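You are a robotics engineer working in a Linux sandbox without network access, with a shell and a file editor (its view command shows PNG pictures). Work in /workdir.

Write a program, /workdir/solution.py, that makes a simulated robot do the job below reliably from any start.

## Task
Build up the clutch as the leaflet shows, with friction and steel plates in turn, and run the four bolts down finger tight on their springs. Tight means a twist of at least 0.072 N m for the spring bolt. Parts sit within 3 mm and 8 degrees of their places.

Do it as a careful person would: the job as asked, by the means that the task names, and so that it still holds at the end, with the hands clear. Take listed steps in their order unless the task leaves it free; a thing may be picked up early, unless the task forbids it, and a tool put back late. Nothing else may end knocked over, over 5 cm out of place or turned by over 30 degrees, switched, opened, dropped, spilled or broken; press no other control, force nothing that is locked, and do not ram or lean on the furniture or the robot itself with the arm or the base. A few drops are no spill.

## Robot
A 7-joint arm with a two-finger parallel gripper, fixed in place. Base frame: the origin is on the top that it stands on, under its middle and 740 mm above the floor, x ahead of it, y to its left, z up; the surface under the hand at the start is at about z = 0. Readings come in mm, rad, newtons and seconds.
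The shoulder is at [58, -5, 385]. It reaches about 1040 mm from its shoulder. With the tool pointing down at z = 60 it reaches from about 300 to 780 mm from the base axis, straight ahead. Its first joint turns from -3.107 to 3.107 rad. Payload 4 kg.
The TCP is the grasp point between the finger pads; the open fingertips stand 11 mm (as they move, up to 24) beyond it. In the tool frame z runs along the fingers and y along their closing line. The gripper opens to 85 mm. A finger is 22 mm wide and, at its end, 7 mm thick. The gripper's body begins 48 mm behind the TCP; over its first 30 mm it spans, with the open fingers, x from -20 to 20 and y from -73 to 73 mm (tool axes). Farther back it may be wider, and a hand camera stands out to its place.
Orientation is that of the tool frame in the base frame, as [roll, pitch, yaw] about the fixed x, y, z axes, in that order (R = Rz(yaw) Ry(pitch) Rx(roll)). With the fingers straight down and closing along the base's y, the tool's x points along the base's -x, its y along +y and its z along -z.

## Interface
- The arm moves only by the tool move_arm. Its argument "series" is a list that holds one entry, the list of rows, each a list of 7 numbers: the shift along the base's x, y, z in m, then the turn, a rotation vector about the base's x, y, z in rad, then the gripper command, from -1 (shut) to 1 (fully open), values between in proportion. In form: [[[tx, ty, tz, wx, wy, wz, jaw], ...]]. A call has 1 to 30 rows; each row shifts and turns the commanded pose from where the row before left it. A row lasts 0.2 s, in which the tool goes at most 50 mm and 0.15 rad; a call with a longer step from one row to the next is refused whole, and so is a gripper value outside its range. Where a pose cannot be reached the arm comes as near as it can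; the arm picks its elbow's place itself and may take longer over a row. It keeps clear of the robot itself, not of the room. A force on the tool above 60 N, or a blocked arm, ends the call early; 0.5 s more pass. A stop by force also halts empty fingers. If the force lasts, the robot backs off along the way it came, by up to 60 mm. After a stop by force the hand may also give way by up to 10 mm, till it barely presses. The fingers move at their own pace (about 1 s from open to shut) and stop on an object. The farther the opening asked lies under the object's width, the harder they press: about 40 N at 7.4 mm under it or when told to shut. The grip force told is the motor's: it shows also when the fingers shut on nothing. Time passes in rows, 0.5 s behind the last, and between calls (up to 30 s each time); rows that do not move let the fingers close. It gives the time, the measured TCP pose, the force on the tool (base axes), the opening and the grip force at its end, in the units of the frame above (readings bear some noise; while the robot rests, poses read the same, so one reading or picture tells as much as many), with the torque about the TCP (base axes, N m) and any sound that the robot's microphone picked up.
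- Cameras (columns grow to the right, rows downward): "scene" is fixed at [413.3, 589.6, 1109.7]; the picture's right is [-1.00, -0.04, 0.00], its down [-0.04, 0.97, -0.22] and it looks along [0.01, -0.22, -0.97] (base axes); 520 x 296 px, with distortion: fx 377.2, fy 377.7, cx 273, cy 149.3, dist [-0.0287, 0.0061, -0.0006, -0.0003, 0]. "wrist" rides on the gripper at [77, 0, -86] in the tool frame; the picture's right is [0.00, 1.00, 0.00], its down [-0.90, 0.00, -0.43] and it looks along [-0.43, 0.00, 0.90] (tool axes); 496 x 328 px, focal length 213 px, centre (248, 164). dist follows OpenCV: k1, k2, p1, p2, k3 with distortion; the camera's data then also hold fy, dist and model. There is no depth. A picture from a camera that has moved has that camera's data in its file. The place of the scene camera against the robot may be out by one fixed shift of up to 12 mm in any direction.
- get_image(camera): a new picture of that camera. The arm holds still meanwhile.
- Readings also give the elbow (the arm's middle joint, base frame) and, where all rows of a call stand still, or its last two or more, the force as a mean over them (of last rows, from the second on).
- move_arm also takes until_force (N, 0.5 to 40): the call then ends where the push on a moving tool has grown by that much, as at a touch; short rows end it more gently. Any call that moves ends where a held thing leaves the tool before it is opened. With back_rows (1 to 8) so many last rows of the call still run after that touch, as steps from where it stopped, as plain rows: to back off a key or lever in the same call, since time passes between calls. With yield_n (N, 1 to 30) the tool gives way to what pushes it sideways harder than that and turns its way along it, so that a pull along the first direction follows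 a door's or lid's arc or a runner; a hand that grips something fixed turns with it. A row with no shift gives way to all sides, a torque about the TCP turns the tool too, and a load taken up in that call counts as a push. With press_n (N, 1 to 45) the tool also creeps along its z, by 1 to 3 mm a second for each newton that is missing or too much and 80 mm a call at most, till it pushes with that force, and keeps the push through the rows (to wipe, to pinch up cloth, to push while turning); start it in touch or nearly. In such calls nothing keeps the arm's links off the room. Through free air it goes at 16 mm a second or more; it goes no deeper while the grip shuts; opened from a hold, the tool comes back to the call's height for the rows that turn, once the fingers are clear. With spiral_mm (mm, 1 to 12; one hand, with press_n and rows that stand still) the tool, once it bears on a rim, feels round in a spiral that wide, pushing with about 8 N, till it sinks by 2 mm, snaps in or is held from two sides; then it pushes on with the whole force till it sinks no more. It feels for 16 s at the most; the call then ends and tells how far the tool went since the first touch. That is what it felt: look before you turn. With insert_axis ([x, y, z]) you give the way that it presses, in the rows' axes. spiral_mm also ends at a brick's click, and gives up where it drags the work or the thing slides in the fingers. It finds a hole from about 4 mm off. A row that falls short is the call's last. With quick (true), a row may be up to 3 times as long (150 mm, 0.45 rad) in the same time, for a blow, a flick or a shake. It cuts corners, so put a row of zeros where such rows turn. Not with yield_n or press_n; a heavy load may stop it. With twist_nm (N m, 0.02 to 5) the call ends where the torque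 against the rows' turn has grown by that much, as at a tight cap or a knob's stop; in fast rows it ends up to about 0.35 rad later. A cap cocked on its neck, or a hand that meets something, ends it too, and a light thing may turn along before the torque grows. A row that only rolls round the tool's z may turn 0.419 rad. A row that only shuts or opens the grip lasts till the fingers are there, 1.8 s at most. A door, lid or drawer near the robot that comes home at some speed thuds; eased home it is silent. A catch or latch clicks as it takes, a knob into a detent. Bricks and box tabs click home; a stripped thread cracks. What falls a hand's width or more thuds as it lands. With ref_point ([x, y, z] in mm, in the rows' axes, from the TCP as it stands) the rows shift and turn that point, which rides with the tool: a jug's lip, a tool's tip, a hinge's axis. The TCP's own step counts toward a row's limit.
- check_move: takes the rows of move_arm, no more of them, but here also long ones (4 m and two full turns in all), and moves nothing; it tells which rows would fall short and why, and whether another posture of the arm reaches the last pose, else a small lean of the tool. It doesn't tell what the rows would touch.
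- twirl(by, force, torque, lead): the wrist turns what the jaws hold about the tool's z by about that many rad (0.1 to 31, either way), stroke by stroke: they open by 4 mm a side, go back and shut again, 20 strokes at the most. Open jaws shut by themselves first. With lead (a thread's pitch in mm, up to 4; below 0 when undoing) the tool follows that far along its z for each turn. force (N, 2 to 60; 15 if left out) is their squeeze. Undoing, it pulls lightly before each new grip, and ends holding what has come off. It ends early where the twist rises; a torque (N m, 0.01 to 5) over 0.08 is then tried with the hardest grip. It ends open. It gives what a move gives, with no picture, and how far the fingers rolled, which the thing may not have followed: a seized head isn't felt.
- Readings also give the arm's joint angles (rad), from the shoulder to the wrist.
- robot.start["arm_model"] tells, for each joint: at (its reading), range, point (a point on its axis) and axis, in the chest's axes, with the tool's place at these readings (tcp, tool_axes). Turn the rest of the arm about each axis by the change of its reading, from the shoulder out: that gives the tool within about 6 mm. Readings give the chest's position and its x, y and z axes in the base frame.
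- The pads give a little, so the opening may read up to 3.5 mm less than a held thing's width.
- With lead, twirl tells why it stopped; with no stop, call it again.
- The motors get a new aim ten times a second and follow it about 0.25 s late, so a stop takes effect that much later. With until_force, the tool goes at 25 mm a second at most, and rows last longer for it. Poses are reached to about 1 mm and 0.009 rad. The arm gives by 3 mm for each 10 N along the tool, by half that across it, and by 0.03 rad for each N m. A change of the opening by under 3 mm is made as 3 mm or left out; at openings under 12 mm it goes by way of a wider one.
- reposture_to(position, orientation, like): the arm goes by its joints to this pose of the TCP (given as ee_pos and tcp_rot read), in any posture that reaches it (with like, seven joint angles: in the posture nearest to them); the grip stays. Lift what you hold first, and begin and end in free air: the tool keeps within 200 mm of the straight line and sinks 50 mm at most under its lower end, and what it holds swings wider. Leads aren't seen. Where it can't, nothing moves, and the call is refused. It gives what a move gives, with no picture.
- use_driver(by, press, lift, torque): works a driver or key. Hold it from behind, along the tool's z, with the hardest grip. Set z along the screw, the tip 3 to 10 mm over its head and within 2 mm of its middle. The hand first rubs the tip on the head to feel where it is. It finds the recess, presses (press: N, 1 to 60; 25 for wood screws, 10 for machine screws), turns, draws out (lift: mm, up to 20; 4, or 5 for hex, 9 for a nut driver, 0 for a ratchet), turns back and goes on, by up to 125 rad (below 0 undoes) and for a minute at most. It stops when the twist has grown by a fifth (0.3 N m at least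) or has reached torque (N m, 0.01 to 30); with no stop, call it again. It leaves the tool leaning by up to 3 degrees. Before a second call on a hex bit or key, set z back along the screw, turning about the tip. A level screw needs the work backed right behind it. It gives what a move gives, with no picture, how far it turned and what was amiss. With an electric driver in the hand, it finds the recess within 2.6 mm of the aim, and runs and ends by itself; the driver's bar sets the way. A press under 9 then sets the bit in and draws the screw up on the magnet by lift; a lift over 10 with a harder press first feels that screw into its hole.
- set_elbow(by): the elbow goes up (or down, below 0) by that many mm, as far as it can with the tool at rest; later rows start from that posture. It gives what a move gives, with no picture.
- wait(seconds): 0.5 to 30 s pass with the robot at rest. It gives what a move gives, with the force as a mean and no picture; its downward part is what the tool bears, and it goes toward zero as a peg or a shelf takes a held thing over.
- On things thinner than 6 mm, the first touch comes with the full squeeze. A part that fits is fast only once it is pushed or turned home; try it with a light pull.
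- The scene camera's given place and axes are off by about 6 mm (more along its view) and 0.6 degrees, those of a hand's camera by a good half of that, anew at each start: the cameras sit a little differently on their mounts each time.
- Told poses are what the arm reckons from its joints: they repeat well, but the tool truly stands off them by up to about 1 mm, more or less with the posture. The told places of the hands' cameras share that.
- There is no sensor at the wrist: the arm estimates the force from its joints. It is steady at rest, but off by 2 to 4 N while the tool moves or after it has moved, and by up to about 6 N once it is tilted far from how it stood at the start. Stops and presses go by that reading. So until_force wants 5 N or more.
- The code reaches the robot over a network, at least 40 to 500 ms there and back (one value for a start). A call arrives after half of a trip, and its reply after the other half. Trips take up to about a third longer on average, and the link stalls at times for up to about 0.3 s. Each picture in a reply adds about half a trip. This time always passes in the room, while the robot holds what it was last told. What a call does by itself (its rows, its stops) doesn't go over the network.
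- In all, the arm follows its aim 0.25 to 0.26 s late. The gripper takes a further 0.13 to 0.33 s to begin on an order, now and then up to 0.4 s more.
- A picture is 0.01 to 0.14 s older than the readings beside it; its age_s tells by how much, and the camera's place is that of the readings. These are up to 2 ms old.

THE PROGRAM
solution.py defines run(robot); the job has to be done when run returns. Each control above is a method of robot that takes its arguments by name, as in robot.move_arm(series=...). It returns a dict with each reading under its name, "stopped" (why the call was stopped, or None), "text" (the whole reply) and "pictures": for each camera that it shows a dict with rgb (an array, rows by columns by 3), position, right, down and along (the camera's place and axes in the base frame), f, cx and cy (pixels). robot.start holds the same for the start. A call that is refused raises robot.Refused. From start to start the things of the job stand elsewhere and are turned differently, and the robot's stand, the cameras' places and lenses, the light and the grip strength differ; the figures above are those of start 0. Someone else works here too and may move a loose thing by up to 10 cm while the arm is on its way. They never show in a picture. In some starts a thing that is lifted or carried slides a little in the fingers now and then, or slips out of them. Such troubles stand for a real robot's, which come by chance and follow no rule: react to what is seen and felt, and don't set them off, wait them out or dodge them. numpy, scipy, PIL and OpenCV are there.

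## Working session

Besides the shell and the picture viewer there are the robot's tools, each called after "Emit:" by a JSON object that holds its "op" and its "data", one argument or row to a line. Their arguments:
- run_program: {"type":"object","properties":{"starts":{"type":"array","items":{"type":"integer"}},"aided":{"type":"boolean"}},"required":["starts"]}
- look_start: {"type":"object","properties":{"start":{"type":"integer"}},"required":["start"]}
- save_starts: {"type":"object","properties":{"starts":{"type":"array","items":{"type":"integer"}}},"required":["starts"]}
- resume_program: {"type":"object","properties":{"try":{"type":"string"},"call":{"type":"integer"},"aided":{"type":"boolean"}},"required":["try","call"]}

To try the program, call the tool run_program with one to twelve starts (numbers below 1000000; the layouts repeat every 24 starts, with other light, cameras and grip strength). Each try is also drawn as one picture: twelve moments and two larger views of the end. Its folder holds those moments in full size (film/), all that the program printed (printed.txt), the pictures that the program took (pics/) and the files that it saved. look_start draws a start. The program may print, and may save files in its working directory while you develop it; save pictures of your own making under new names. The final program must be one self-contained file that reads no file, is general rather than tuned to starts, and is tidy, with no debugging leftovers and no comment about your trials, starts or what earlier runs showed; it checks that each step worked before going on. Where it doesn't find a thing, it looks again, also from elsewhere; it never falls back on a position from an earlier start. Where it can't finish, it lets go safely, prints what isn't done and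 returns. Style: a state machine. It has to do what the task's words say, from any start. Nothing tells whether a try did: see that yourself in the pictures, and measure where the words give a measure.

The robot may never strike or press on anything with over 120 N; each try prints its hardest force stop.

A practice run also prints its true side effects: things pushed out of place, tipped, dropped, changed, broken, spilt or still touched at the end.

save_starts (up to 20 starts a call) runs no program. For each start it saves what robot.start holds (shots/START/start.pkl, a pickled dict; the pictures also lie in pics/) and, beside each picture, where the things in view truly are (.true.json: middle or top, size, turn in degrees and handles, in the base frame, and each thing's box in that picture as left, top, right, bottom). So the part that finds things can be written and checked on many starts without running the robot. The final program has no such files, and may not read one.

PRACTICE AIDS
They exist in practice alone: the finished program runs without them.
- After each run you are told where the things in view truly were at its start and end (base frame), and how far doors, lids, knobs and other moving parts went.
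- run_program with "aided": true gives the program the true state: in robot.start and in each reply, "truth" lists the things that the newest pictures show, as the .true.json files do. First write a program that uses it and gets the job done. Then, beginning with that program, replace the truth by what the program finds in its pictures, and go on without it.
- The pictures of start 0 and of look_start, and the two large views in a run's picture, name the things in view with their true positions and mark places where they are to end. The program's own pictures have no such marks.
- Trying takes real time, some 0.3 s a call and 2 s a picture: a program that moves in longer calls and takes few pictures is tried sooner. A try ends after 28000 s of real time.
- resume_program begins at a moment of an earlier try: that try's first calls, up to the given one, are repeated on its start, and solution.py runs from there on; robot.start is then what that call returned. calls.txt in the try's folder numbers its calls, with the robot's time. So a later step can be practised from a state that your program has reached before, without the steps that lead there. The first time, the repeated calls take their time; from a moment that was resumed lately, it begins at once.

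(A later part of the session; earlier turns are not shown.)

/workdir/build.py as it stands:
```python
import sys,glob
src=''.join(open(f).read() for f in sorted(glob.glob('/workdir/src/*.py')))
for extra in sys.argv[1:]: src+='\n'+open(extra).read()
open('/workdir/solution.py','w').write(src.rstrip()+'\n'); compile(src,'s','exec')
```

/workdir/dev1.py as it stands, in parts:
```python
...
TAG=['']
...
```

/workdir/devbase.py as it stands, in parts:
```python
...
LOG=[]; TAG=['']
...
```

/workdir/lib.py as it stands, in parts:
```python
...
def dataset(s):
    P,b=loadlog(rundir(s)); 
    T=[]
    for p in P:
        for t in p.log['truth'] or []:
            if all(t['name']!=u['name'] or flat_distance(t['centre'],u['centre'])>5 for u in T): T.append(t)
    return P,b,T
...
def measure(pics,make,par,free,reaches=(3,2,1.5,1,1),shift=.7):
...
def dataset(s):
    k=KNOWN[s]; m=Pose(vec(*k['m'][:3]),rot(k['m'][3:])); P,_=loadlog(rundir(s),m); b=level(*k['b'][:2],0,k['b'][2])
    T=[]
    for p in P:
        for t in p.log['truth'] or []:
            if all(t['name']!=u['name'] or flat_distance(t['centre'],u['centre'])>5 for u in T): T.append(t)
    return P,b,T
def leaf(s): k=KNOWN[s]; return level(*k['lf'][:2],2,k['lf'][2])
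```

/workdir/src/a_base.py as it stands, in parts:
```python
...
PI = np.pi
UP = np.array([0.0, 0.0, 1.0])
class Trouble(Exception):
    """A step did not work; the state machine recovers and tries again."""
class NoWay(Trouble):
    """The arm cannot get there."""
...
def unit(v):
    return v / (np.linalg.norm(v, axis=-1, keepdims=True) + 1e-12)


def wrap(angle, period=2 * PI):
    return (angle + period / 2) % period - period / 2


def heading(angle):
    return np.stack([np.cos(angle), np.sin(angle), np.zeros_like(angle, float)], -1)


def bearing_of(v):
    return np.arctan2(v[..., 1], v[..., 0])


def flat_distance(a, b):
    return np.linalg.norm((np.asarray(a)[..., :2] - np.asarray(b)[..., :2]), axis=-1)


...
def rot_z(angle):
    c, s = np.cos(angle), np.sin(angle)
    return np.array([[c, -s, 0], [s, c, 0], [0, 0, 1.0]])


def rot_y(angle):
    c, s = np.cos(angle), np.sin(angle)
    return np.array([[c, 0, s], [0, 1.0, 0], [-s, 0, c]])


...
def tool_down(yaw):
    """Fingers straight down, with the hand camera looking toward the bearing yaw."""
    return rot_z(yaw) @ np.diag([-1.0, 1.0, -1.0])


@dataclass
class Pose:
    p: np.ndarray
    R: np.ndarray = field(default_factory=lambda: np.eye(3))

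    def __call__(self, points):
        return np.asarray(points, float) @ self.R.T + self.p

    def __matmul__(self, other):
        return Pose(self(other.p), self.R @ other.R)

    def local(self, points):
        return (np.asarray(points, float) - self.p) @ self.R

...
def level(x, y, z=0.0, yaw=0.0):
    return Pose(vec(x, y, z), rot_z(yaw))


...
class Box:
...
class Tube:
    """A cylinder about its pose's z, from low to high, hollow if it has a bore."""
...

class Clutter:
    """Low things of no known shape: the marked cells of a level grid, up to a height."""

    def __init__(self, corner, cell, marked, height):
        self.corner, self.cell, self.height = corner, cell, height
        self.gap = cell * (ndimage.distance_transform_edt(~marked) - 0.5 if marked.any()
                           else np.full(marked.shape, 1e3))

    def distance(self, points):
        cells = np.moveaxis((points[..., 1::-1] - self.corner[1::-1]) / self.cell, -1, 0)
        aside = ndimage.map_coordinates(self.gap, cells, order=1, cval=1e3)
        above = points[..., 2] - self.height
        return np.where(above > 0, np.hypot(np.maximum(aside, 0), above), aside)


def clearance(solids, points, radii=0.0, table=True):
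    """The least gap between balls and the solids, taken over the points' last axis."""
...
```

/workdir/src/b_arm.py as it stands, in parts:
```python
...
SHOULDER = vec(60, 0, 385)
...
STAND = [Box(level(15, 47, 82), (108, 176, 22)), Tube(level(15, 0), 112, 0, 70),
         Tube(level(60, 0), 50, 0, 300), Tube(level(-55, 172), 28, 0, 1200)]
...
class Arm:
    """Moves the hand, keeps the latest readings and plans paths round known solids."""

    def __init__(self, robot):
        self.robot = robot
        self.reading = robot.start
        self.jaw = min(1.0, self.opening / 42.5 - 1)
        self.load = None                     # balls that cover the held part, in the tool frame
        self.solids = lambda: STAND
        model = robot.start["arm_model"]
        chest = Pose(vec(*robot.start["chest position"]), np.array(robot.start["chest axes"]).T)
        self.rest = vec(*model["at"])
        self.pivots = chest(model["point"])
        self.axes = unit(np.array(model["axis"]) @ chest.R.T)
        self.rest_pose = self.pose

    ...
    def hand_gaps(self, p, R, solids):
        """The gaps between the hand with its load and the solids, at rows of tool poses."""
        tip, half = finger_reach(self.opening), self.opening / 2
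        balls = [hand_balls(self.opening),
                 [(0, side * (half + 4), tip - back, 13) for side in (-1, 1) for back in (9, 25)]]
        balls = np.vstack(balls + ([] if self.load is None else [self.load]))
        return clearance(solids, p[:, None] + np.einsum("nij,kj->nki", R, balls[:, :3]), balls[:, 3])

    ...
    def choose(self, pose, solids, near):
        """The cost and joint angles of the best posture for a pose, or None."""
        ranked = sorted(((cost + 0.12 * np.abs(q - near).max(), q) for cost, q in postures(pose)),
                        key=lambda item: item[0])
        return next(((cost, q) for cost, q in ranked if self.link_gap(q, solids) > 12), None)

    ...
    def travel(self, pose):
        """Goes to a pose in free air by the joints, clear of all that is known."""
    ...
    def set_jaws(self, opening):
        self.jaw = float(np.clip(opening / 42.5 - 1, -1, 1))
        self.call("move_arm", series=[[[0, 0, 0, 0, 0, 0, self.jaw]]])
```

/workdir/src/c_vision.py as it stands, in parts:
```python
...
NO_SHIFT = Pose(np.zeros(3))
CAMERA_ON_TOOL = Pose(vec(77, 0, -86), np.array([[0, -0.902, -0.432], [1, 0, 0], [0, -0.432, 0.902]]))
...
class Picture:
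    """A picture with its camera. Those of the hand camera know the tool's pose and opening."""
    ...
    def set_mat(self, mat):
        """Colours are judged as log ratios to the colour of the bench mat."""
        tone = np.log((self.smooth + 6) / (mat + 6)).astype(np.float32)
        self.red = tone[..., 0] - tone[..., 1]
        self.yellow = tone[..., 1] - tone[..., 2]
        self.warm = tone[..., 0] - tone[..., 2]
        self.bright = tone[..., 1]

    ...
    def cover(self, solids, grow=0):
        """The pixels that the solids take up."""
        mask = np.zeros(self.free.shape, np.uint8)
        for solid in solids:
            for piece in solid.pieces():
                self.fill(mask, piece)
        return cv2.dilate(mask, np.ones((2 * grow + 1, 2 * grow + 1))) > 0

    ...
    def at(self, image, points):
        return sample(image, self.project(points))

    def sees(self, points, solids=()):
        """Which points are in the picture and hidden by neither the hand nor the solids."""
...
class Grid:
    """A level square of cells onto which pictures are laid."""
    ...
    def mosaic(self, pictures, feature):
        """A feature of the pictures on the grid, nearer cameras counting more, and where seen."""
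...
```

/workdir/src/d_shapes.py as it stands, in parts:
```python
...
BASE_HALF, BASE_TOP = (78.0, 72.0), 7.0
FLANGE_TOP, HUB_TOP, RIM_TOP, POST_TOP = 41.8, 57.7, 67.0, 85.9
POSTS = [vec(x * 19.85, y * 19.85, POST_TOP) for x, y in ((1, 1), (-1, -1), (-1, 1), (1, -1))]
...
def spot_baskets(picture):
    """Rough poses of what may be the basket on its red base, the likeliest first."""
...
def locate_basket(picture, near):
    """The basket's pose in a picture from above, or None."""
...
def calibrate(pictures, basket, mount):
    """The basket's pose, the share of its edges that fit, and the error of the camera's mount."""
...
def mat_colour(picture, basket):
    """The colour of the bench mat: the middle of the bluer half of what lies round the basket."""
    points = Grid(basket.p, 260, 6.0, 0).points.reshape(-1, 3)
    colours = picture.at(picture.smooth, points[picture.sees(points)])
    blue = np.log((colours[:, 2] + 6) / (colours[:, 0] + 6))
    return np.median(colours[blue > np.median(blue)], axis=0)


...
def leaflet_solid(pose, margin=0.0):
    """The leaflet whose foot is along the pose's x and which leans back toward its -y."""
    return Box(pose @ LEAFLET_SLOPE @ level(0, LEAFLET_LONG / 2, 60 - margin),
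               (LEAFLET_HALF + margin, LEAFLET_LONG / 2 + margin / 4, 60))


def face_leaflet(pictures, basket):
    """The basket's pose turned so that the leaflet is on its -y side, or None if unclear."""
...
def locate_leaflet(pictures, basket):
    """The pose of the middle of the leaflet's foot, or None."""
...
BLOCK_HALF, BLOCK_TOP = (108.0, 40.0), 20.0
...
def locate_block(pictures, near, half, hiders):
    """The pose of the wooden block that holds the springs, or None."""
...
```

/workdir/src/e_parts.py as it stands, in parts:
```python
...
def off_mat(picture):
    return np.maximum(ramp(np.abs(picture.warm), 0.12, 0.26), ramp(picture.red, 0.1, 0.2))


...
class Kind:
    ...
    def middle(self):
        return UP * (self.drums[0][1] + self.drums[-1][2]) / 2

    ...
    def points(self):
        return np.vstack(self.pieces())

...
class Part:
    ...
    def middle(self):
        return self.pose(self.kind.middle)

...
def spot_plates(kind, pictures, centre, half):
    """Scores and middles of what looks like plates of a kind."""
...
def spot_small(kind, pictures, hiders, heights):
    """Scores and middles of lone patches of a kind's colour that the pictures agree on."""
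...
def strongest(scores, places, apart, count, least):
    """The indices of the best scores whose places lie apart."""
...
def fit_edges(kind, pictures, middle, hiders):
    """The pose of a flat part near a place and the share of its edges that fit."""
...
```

View /workdir/v/a.png

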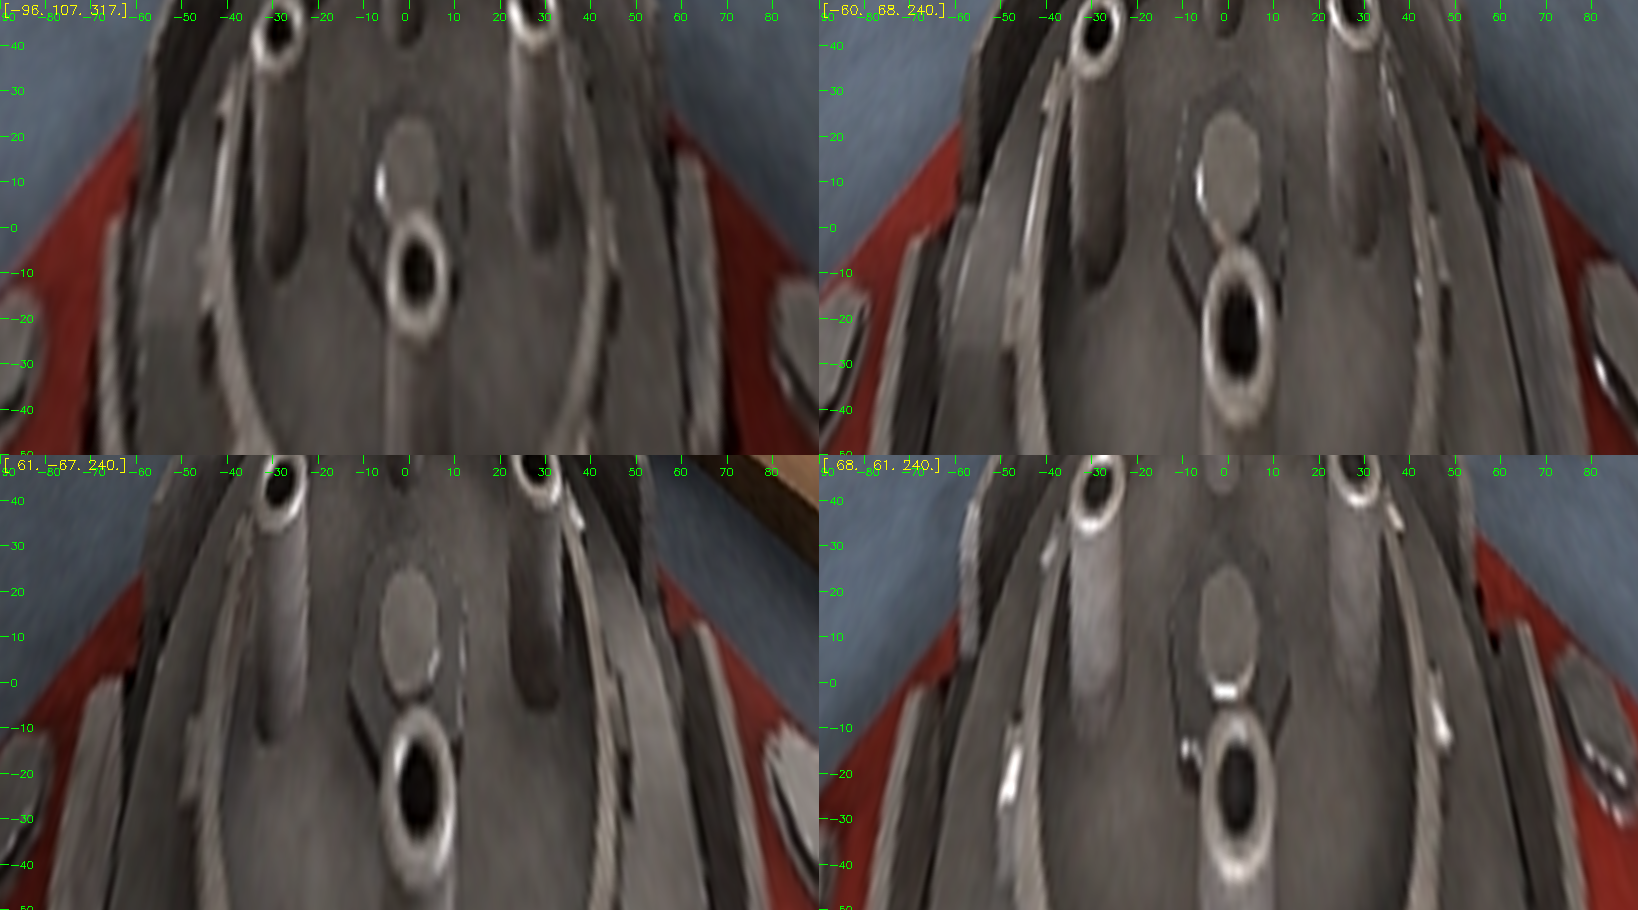

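```bash
cd /workdir && git init -q 2>/dev/null; rm -f src/f_eyes.py && cat > src/f_bench.py <<'E'
# ---------------------------------------------------------------------------------------------
# What is known of the bench
# ---------------------------------------------------------------------------------------------

STATION_HALF = 490.0                         # from the basket to the next work place, either way


def basket_solids(pose):
    corners = [Tube(pose @ level(66 * x, 60 * y), 6.5, 0, 12.5) for x in (-1, 1) for y in (-1, 1)]
    return ([Box(pose, (*BASE_HALF, BASE_TOP + 1)), Tube(pose, 69, 0, 19), Tube(pose, 61.5, 0, FLANGE_TOP),
             Tube(pose, 61.5, 0, RIM_TOP, 58.9), Tube(pose, 44, 0, HUB_TOP)] + corners
            + [Tube(pose @ level(*post[:2]), 5.5, 0, POST_TOP) for post in POSTS])


class Bench:
    """The fixed things and the parts. In the basket's frame the leaflet stands toward -y."""

    def __init__(self, headroom):
        self.basket = self.leaflet = self.block = None
        self.loose, self.fitted = [], []
        self.headroom = headroom             # the hand stays above this until the bench is known
        self.overview = []                   # pictures that show the whole station
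        self.empty = []                      # (kind, place) where a close look found no such part

    def fixtures(self):
        found = basket_solids(self.basket)
        found.append(leaflet_solid(self.basket @ level(0, -150), 90) if self.leaflet is None
                     else leaflet_solid(self.leaflet))
        if self.block is not None:
            found.append(Box(self.block, (*BLOCK_HALF, BLOCK_TOP)))
            found += [Tube(self.block @ level(x, -23), 6, 0, 27) for x in (-92, -46, 0, 46)]
        return found

    def surroundings(self):
        """Room that is kept clear: behind the leaflet, and over the neighbouring work places."""
        zones = [Box(self.basket @ level(0, -845), (3000, 500, 3000))]
        for side in (-1, 1):
            zones += [Box(self.basket @ level(side * (start + 500), front - 500), (500, 500, height))
                      for start, front, height in ((STATION_HALF, 500, 25), (STATION_HALF, -30, 105),
                                                   (STATION_HALF + 120, -130, 290))]
        return zones

    def things(self, but=None):
        return self.fixtures() + [solid for part in self.loose + self.fitted if part is not but
                                  for solid in part.solids()]

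    def obstacles(self, but=None):
        """All that the arm must not touch."""
        return STAND + self.surroundings() + self.things(but)

    def airspace(self):
        """The obstacles for free travel, with a layer over the bench for what is not known."""
        layer = Tube(level(*SHOULDER[:2]), 3000, 0, self.headroom, 200 if self.headroom > 150 else -1e3)
        return [layer] + (STAND if self.basket is None else self.obstacles())

    def hiders(self, place, but=None):
        """The solids near a place that may hide it, shrunk a little so as not to hide too much."""
        return [Shrunk(solid, 0.7) for solid in self.things(but) if solid.distance(place) < 130]

    def alike(self, part):
        """The solids whose colour may be taken for that of a part."""
        if part.kind is not PIN:
            return []
        return [Box(self.block, (*BLOCK_HALF, BLOCK_TOP))] + [
            solid for other in self.loose if other.kind in (FRICTION, BOLT) and other.measured
            for solid in other.solids()]

    def parts(self, kind):
        return [part for part in self.loose if part.kind is kind]

    def missing(self, kind):
        return kind.count - sum(part.kind is kind for part in self.loose + self.fitted)

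    def candidates(self, kind, pictures):
        """Parts that the pictures suggest and that are not yet known, the likeliest first."""
        hiders = [Tube(self.basket, 61, 0, 40), Tube(self.basket, 61, 0, RIM_TOP, 59),
                  leaflet_solid(self.leaflet)]
        if kind in PLATES:
            found = spot_plates(kind, pictures, self.basket.p, STATION_HALF + 130)
        else:
            found = spot_small(kind, pictures, hiders, (4, 10, 18, 24, 33, 50, 70))
        if kind is BEARING:
            found.append((0.9, self.block((92, -23, 24))))
        apart = 40 if kind in PLATES else 14
        rivals = [part.middle for part in self.loose + self.fitted if part.kind is kind
                  or (part.kind in PLATES[:2]) == (kind in PLATES[:2]) and part.kind is not PRESSURE
                  and kind is not PRESSURE]
        rivals += [place for other, place in self.empty if other is kind]
        found = [(score - 0.3 * (abs(self.basket.local(place)[0]) > STATION_HALF), place)
                 for score, place in found
                 if clearance(STAND + hiders, place[None], table=False) > 0
                 and all(flat_distance(place, other) > apart for other in rivals)]
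        ranked = []
        for k in strongest([f[0] for f in found], np.array([f[1] for f in found]), apart, kind.count + 3, 0.2):
            score, place = found[k]
            part = Part(kind, Pose(place - kind.middle))
            if kind.circles is not None:
                near = sorted((picture for picture in pictures if picture.sees(place, hiders)),
                              key=lambda picture: np.linalg.norm(picture.camera.p - place))[:3]
                pose, share = fit_edges(kind, near, place, hiders) if near else (None, 0.0)
                if share < 0.45:
                    continue
                score *= share
                part.pose = pose if kind in PLATES else part.pose
            ranked.append((score, part))
        return [part for _, part in sorted(ranked, key=lambda item: -item[0])]

    def take_stock(self, pictures, kinds=KINDS):
        for kind in kinds:
            if self.missing(kind):
                self.loose += self.candidates(kind, pictures)[:self.missing(kind)]

    def clutter(self, pictures, place):
        """The low things near a place, such as rails, that are not among the known solids."""
        grid = Grid(place, 110, 1.5, 10)
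        known = [solid for solid in self.things() if solid.distance(place) < 220]
        free, marked = False, False
        for picture in pictures:
            seen = picture.at(picture.free * ~picture.cover(known, 2), grid.points) > 0.99
            other = picture.at(off_mat(picture), grid.points) > 0.5
            free, marked = free | seen & ~other, marked | seen & other
        marked = ndimage.binary_opening(marked & ~free, np.ones((2, 2)))
        return Clutter(grid.points[0, 0], grid.cell, marked, 12.5)

    def free_spots(self, radius, near, but=None):
        """Places on the bare mat with room all round and in easy reach, the best first."""
        grid = Grid(self.basket.p, STATION_HALF, 5.0, 0)
        other, seen = grid.mosaic(self.overview, off_mat)
        room = grid.cell * ndimage.distance_transform_edt(np.pad(seen & (other < 0.5), 1))[1:-1, 1:-1]
        places, room = grid.points[::2, ::2].reshape(-1, 3), room[::2, ::2].ravel()
        for part in self.loose:
            if part is not but:
                room = np.minimum(room, flat_distance(places, part.middle) - part.kind.radius - 5)
        tall = clearance(STAND + [leaflet_solid(self.leaflet), Tube(self.basket, 62, 0, 90)],
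                         places[:, None] + 60 * UP, table=False)
        cost = (np.maximum(0, np.abs(flat_distance(places, SHOULDER) - 460) - 60) / 100
                + flat_distance(places, near) / 400 + np.maximum(0, 170 - tall) / 60
                + np.maximum(0, radius + 30 - room) / 40)
        return places[strongest(np.where(room > radius, -cost, -9), places, 70, 4, -8)]


E
cat > src/g_eyes.py <<'E'
# ---------------------------------------------------------------------------------------------
# Looking
# ---------------------------------------------------------------------------------------------

class Eyes:
    """Aims the hand camera, and fills the bench with what it sees."""

    def __init__(self, arm, bench):
        self.arm, self.bench = arm, bench
        self.mount = NO_SHIFT                # where the hand camera is, from where it is told to be
        self.mat = None

    def snap(self):
        data = self.arm.robot.get_image(camera="wrist")["pictures"]["wrist"]
        return Picture(data, self.mount, self.arm.pose, self.arm.opening, self.mat)

    @staticmethod
    def aim(target, distance, yaw, slant):
        """The tool's pose for a view toward yaw, slant off the vertical, clear of the fingers."""
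        R = rot_z(yaw) @ rot_y(0.33 - slant) @ tool_down(0)
        sight = heading(yaw) * np.sin(slant) - UP * np.cos(slant)
        return Pose(target - distance * sight - R @ CAMERA_ON_TOOL.p, R)

    def look(self, target, distance, slant=0.2, yaw=None, hiders=(), unlike=()):
        """Takes a picture of a place, from as near to the wished view as the arm can get.

        The view is not blocked by the hiders, and differs from those of the pictures in unlike.
        """
        arm, solids, views = self.arm, self.bench.airspace(), []
        for way, lean, span in itertools.product(np.arange(16) * PI / 8 + (yaw or 0.0),
                                                 np.arange(-0.35, 1.0, 0.15), (1.0, 1.2, 1.5)):
            pose = self.aim(target, span * distance, way, lean)
            sight = unit(pose(CAMERA_ON_TOOL.p) - target)
            cost = 1.5 * abs(abs(lean) - slant) + 0.3 * (lean < 0) + 2.5 * (span - 1)
            cost += 0 if yaw is None else abs(wrap(way - yaw))
            cost += 0.15 * np.arccos(np.clip((np.sum(pose.R * arm.pose.R) - 1) / 2, -1, 1))
            cost += sum(3 * max(0, 1.3 * slant - np.arccos(min(1, sight @ unit(other.camera.p - target))))
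                        for other in unlike)
            views.append((cost, pose))
        way = np.linspace(0, 1, 40)[4:, None]
        ranked = []
        for cost, pose in sorted(views, key=lambda view: view[0]):
            if len(ranked) >= 4 and cost > min(item[0] for item in ranked):
                break
            if (arm.hand_gaps(pose.p[None], pose.R[None], solids)[0] < 8 or 0 > clearance(
                    list(hiders) + STAND, target + way * (pose(CAMERA_ON_TOOL.p) - target), 6, False)):
                continue
            best = arm.choose(pose, solids, arm.joints)
            if best:
                ranked.append((cost + 0.5 * best[0], pose))
        for _, pose in sorted(ranked, key=lambda item: item[0])[:4]:
            try:
                arm.travel(pose)
            except NoWay:
                continue
            return self.snap()
        raise NoWay("no view of a place")

    def look_round(self, views):
        """Pictures for those of the views, given as arguments of look, that can be had."""
        pictures = []
        for view in views:
            try:
                pictures.append(self.look(*view))
            except NoWay:
                continue
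        return pictures

    def find_basket(self):
        """Finds the basket and returns a picture of it from above."""
        scene = Picture(self.arm.robot.get_image(camera="scene")["pictures"]["scene"])
        places = [pose.p for pose in sorted(spot_baskets(scene), key=lambda pose: pose.p[0] < 150)]
        places += [SHOULDER * [1, 1, 0] + 470 * heading(turn) for turn in (0, 0.6, -0.6, 1.2, -1.2)]
        for place in places:
            for picture in self.look_round([(place, 440, 0.1)]):
                basket = locate_basket(picture, place)
                if basket is None:
                    continue
                self.mat = mat_colour(picture, basket)
                picture.set_mat(self.mat)
                scene.set_mat(mat_colour(scene, basket))
                self.bench.basket = face_leaflet([picture, scene], basket)
                if self.bench.basket is not None:
                    return picture
        raise Trouble("the clutch basket was not found")

    def learn_station(self):
        """Finds the fixed things, and the error of the hand camera's mount by views of the basket."""
        bench = self.bench
        pictures = [self.find_basket()]
        bench.headroom = 110
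        outward = bearing_of(bench.basket.p - SHOULDER)
        for height, distance, views in ((50, 300, ((0.45, 1), (0.45, -1), (0.45, 0))),
                                        (70, 190, ((0.5, 1), (0.5, -1), (0.5, 0), (0.1, 0)))):
            pictures += self.look_round((bench.basket.p + height * UP, distance, slant,
                                         outward + side * PI / 2, bench.fixtures()[-1:])
                                        for slant, side in views)
            bench.basket, share, self.mount = calibrate(pictures, bench.basket, self.mount)
            bench.leaflet = locate_leaflet(pictures, bench.basket)
            bench.headroom = 90
        if share < 0.5:
            raise Trouble("the basket could not be measured")
        bench.overview = pictures + self.survey()
        bench.leaflet = locate_leaflet(bench.overview, bench.basket)
        if bench.leaflet is None:
            raise Trouble("the leaflet was not found")
        bench.block = locate_block(bench.overview, bench.basket.p, STATION_HALF, bench.fixtures())
        if bench.block is None:
            raise Trouble("the spring block was not found")
        bench.take_stock(bench.overview)
        bench.headroom = 24

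    def survey(self, radius=300, turn=0.0):
        """Pictures of the whole station."""
        hiders = [leaflet_solid(self.bench.leaflet or self.bench.basket @ level(0, -158))]
        places = [self.bench.basket(radius * heading(turn + k * PI / 4)) for k in range(5)]
        if flat_distance(places[0], self.arm.pose.p) > flat_distance(places[-1], self.arm.pose.p):
            places.reverse()
        return self.look_round((place, 400, 0.2, None, hiders) for place in places)

    def inspect(self, part):
        """Measures a part in close pictures and returns them, or None if it is not there."""
        bench, kind, pictures = self.bench, part.kind, []
        distance, slant = (215, 0.35) if kind in PLATES else (165, 0.62)
        for _ in range(3):
            hiders = bench.hiders(part.middle, part)
            blocking = [solid for solid in hiders if solid.distance(part.middle + 30 * UP) < 60]
            pictures.append(self.look(part.middle + 4 * UP, distance, slant, None, blocking, pictures))
            if len(pictures) < 2:
                continue
            pose, quality = measure(kind, pictures, part.middle, hiders, bench.alike(part))
            if quality > GOOD_FIT:
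                part.pose, part.measured = pose, True
                return pictures
        return None


E
python - <<'E'
def sub(f,a,b,n=1):
    s=open(f).read(); assert s.count(a)>=1,(f,a); open(f,'w').write(s.replace(a,b) if n==0 else s.replace(a,b,n))
sub('/workdir/src/a_base.py','''class Clutter:''','''@dataclass
class Shrunk:
    solid: object
    by: float

    def distance(self, points):
        return self.solid.distance(points) + self.by


class Clutter:''')
sub('/workdir/src/b_arm.py','''    def __init__(self, robot):
        self.robot = robot''','''    def __init__(self, robot, solids):
        self.robot, self.solids = robot, solids''')
sub('/workdir/src/b_arm.py','''        self.solids = lambda: STAND
''','')
E
cat > dev2.py <<'E'
def body(robot):
    bench=Bench(min(265,robot.start['ee_pos'][2]-40)); arm=Arm(robot,bench.airspace); eyes=Eyes(arm,bench)
    print({k:v for k,v in robot.check_move(series=[[[0,0,0.001,0,0,0,1]]]).items() if k!='truth'})
    TAG[0]='cal'; eyes.learn_station(); b=bench.basket
    LOG[-1]['basket']=(b.p,b.R,eyes.mount.p,eyes.mount.R); LOG[-1]['more']=(bench.leaflet.p,bench.leaflet.R,bench.block.p,bench.block.R)
    print(arm.reading['time'],[(p.kind.name[:3],b.local(p.middle).round().astype(int).tolist()) for p in bench.loose])
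    arm.set_jaws(85)
    for part in bench.parts(BOLT)+bench.parts(PIN)+bench.parts(SPRING)[:1]+bench.parts(BEARING):
        pics=[]; TAG[0]=(part.kind.name,part.middle.tolist())
        blocking=[s for s in bench.hiders(part.middle,part) if s.distance(part.middle+30*UP)<60]
        for k in range(3):
            try: pics.append(eyes.look(part.middle+4*UP,165,.62,None,blocking,pics))
            except Trouble as e: print(part.kind.name,e)
        print(part.kind.name,arm.reading['time'],[(int(np.linalg.norm(p.camera.p-part.middle)),round(float(np.arccos(unit(p.camera.p-part.middle)[2])),2)) for p in pics])
E
python build.py devbase.py dev2.py && python - <<'E'
from lib import *
P,b,T=dataset(4); S=[p for p in P if p.log['tag'] in('top','cal','survey')]
B=Bench(24); B.basket=b; B.leaflet=leaf(4); B.overview=S; B.block=locate_block(S,b.p,490,B.fixtures())
t=time.time(); B.take_stock(S); print(time.time()-t,[(p.kind.name[:3],b.local(p.middle).round().astype(int).tolist()) for p in B.loose])
print(b.local(B.free_spots(75,b.p)),b.local(B.free_spots(40,b.p)))
class R:
    start=start(4); Refused=KeyError
arm=Arm(R,B.airspace); eyes=Eyes(arm,B); arm.follow=lambda *a:0; eyes.snap=lambda:1
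for part in B.parts(BOLT):
    t=time.time(); eyes.look(part.middle+4*UP,165,.62,None,[s for s in B.hiders(part.middle,part) if s.distance(part.middle+30*UP)<60]); print(time.time()-t)
E
```

```text
8.548522233963013 [('fri', [370, -19, 15]), ('fri', [223, 33, 14]), ('fri', [275, 180, 14]), ('fri', [421, 128, 15]), ('ste', [-212, -48, 13]), ('ste', [-376, 92, 11]), ('ste', [-228, 108, 13]), ('pre', [-291, 60, 22]), ('rel', [-111, 164, 24]), ('spr', [-19, 165, 33]), ('spr', [28, 170, 33]), ('spr', [-65, 167, 33]), ('spr', [73, 171, 33]), ('bol', [-23, -129, 10]), ('bol', [-44, 86, 4]), ('bol', [122, -32, 4]), ('bol', [-26, 229, 4]), ('lif', [-70, 24, 24])]
[[ 131.20005684  299.47711947    0.        ]
 [  61.16058125  289.75745599    0.        ]
 [ 161.48007278  369.35644856    0.        ]
 [-360.75781059 -188.55715871    0.        ]] [[ 81.0803477  269.67754303   0.        ]
 [ 11.24105523 309.95747882   0.        ]
 [131.28013009 319.47695917   0.        ]
 [150.99971342 249.39744695   0.        ]]
0.06739616394042969
0.08701038360595703
0.043558597564697266
0.05996584892272949
```

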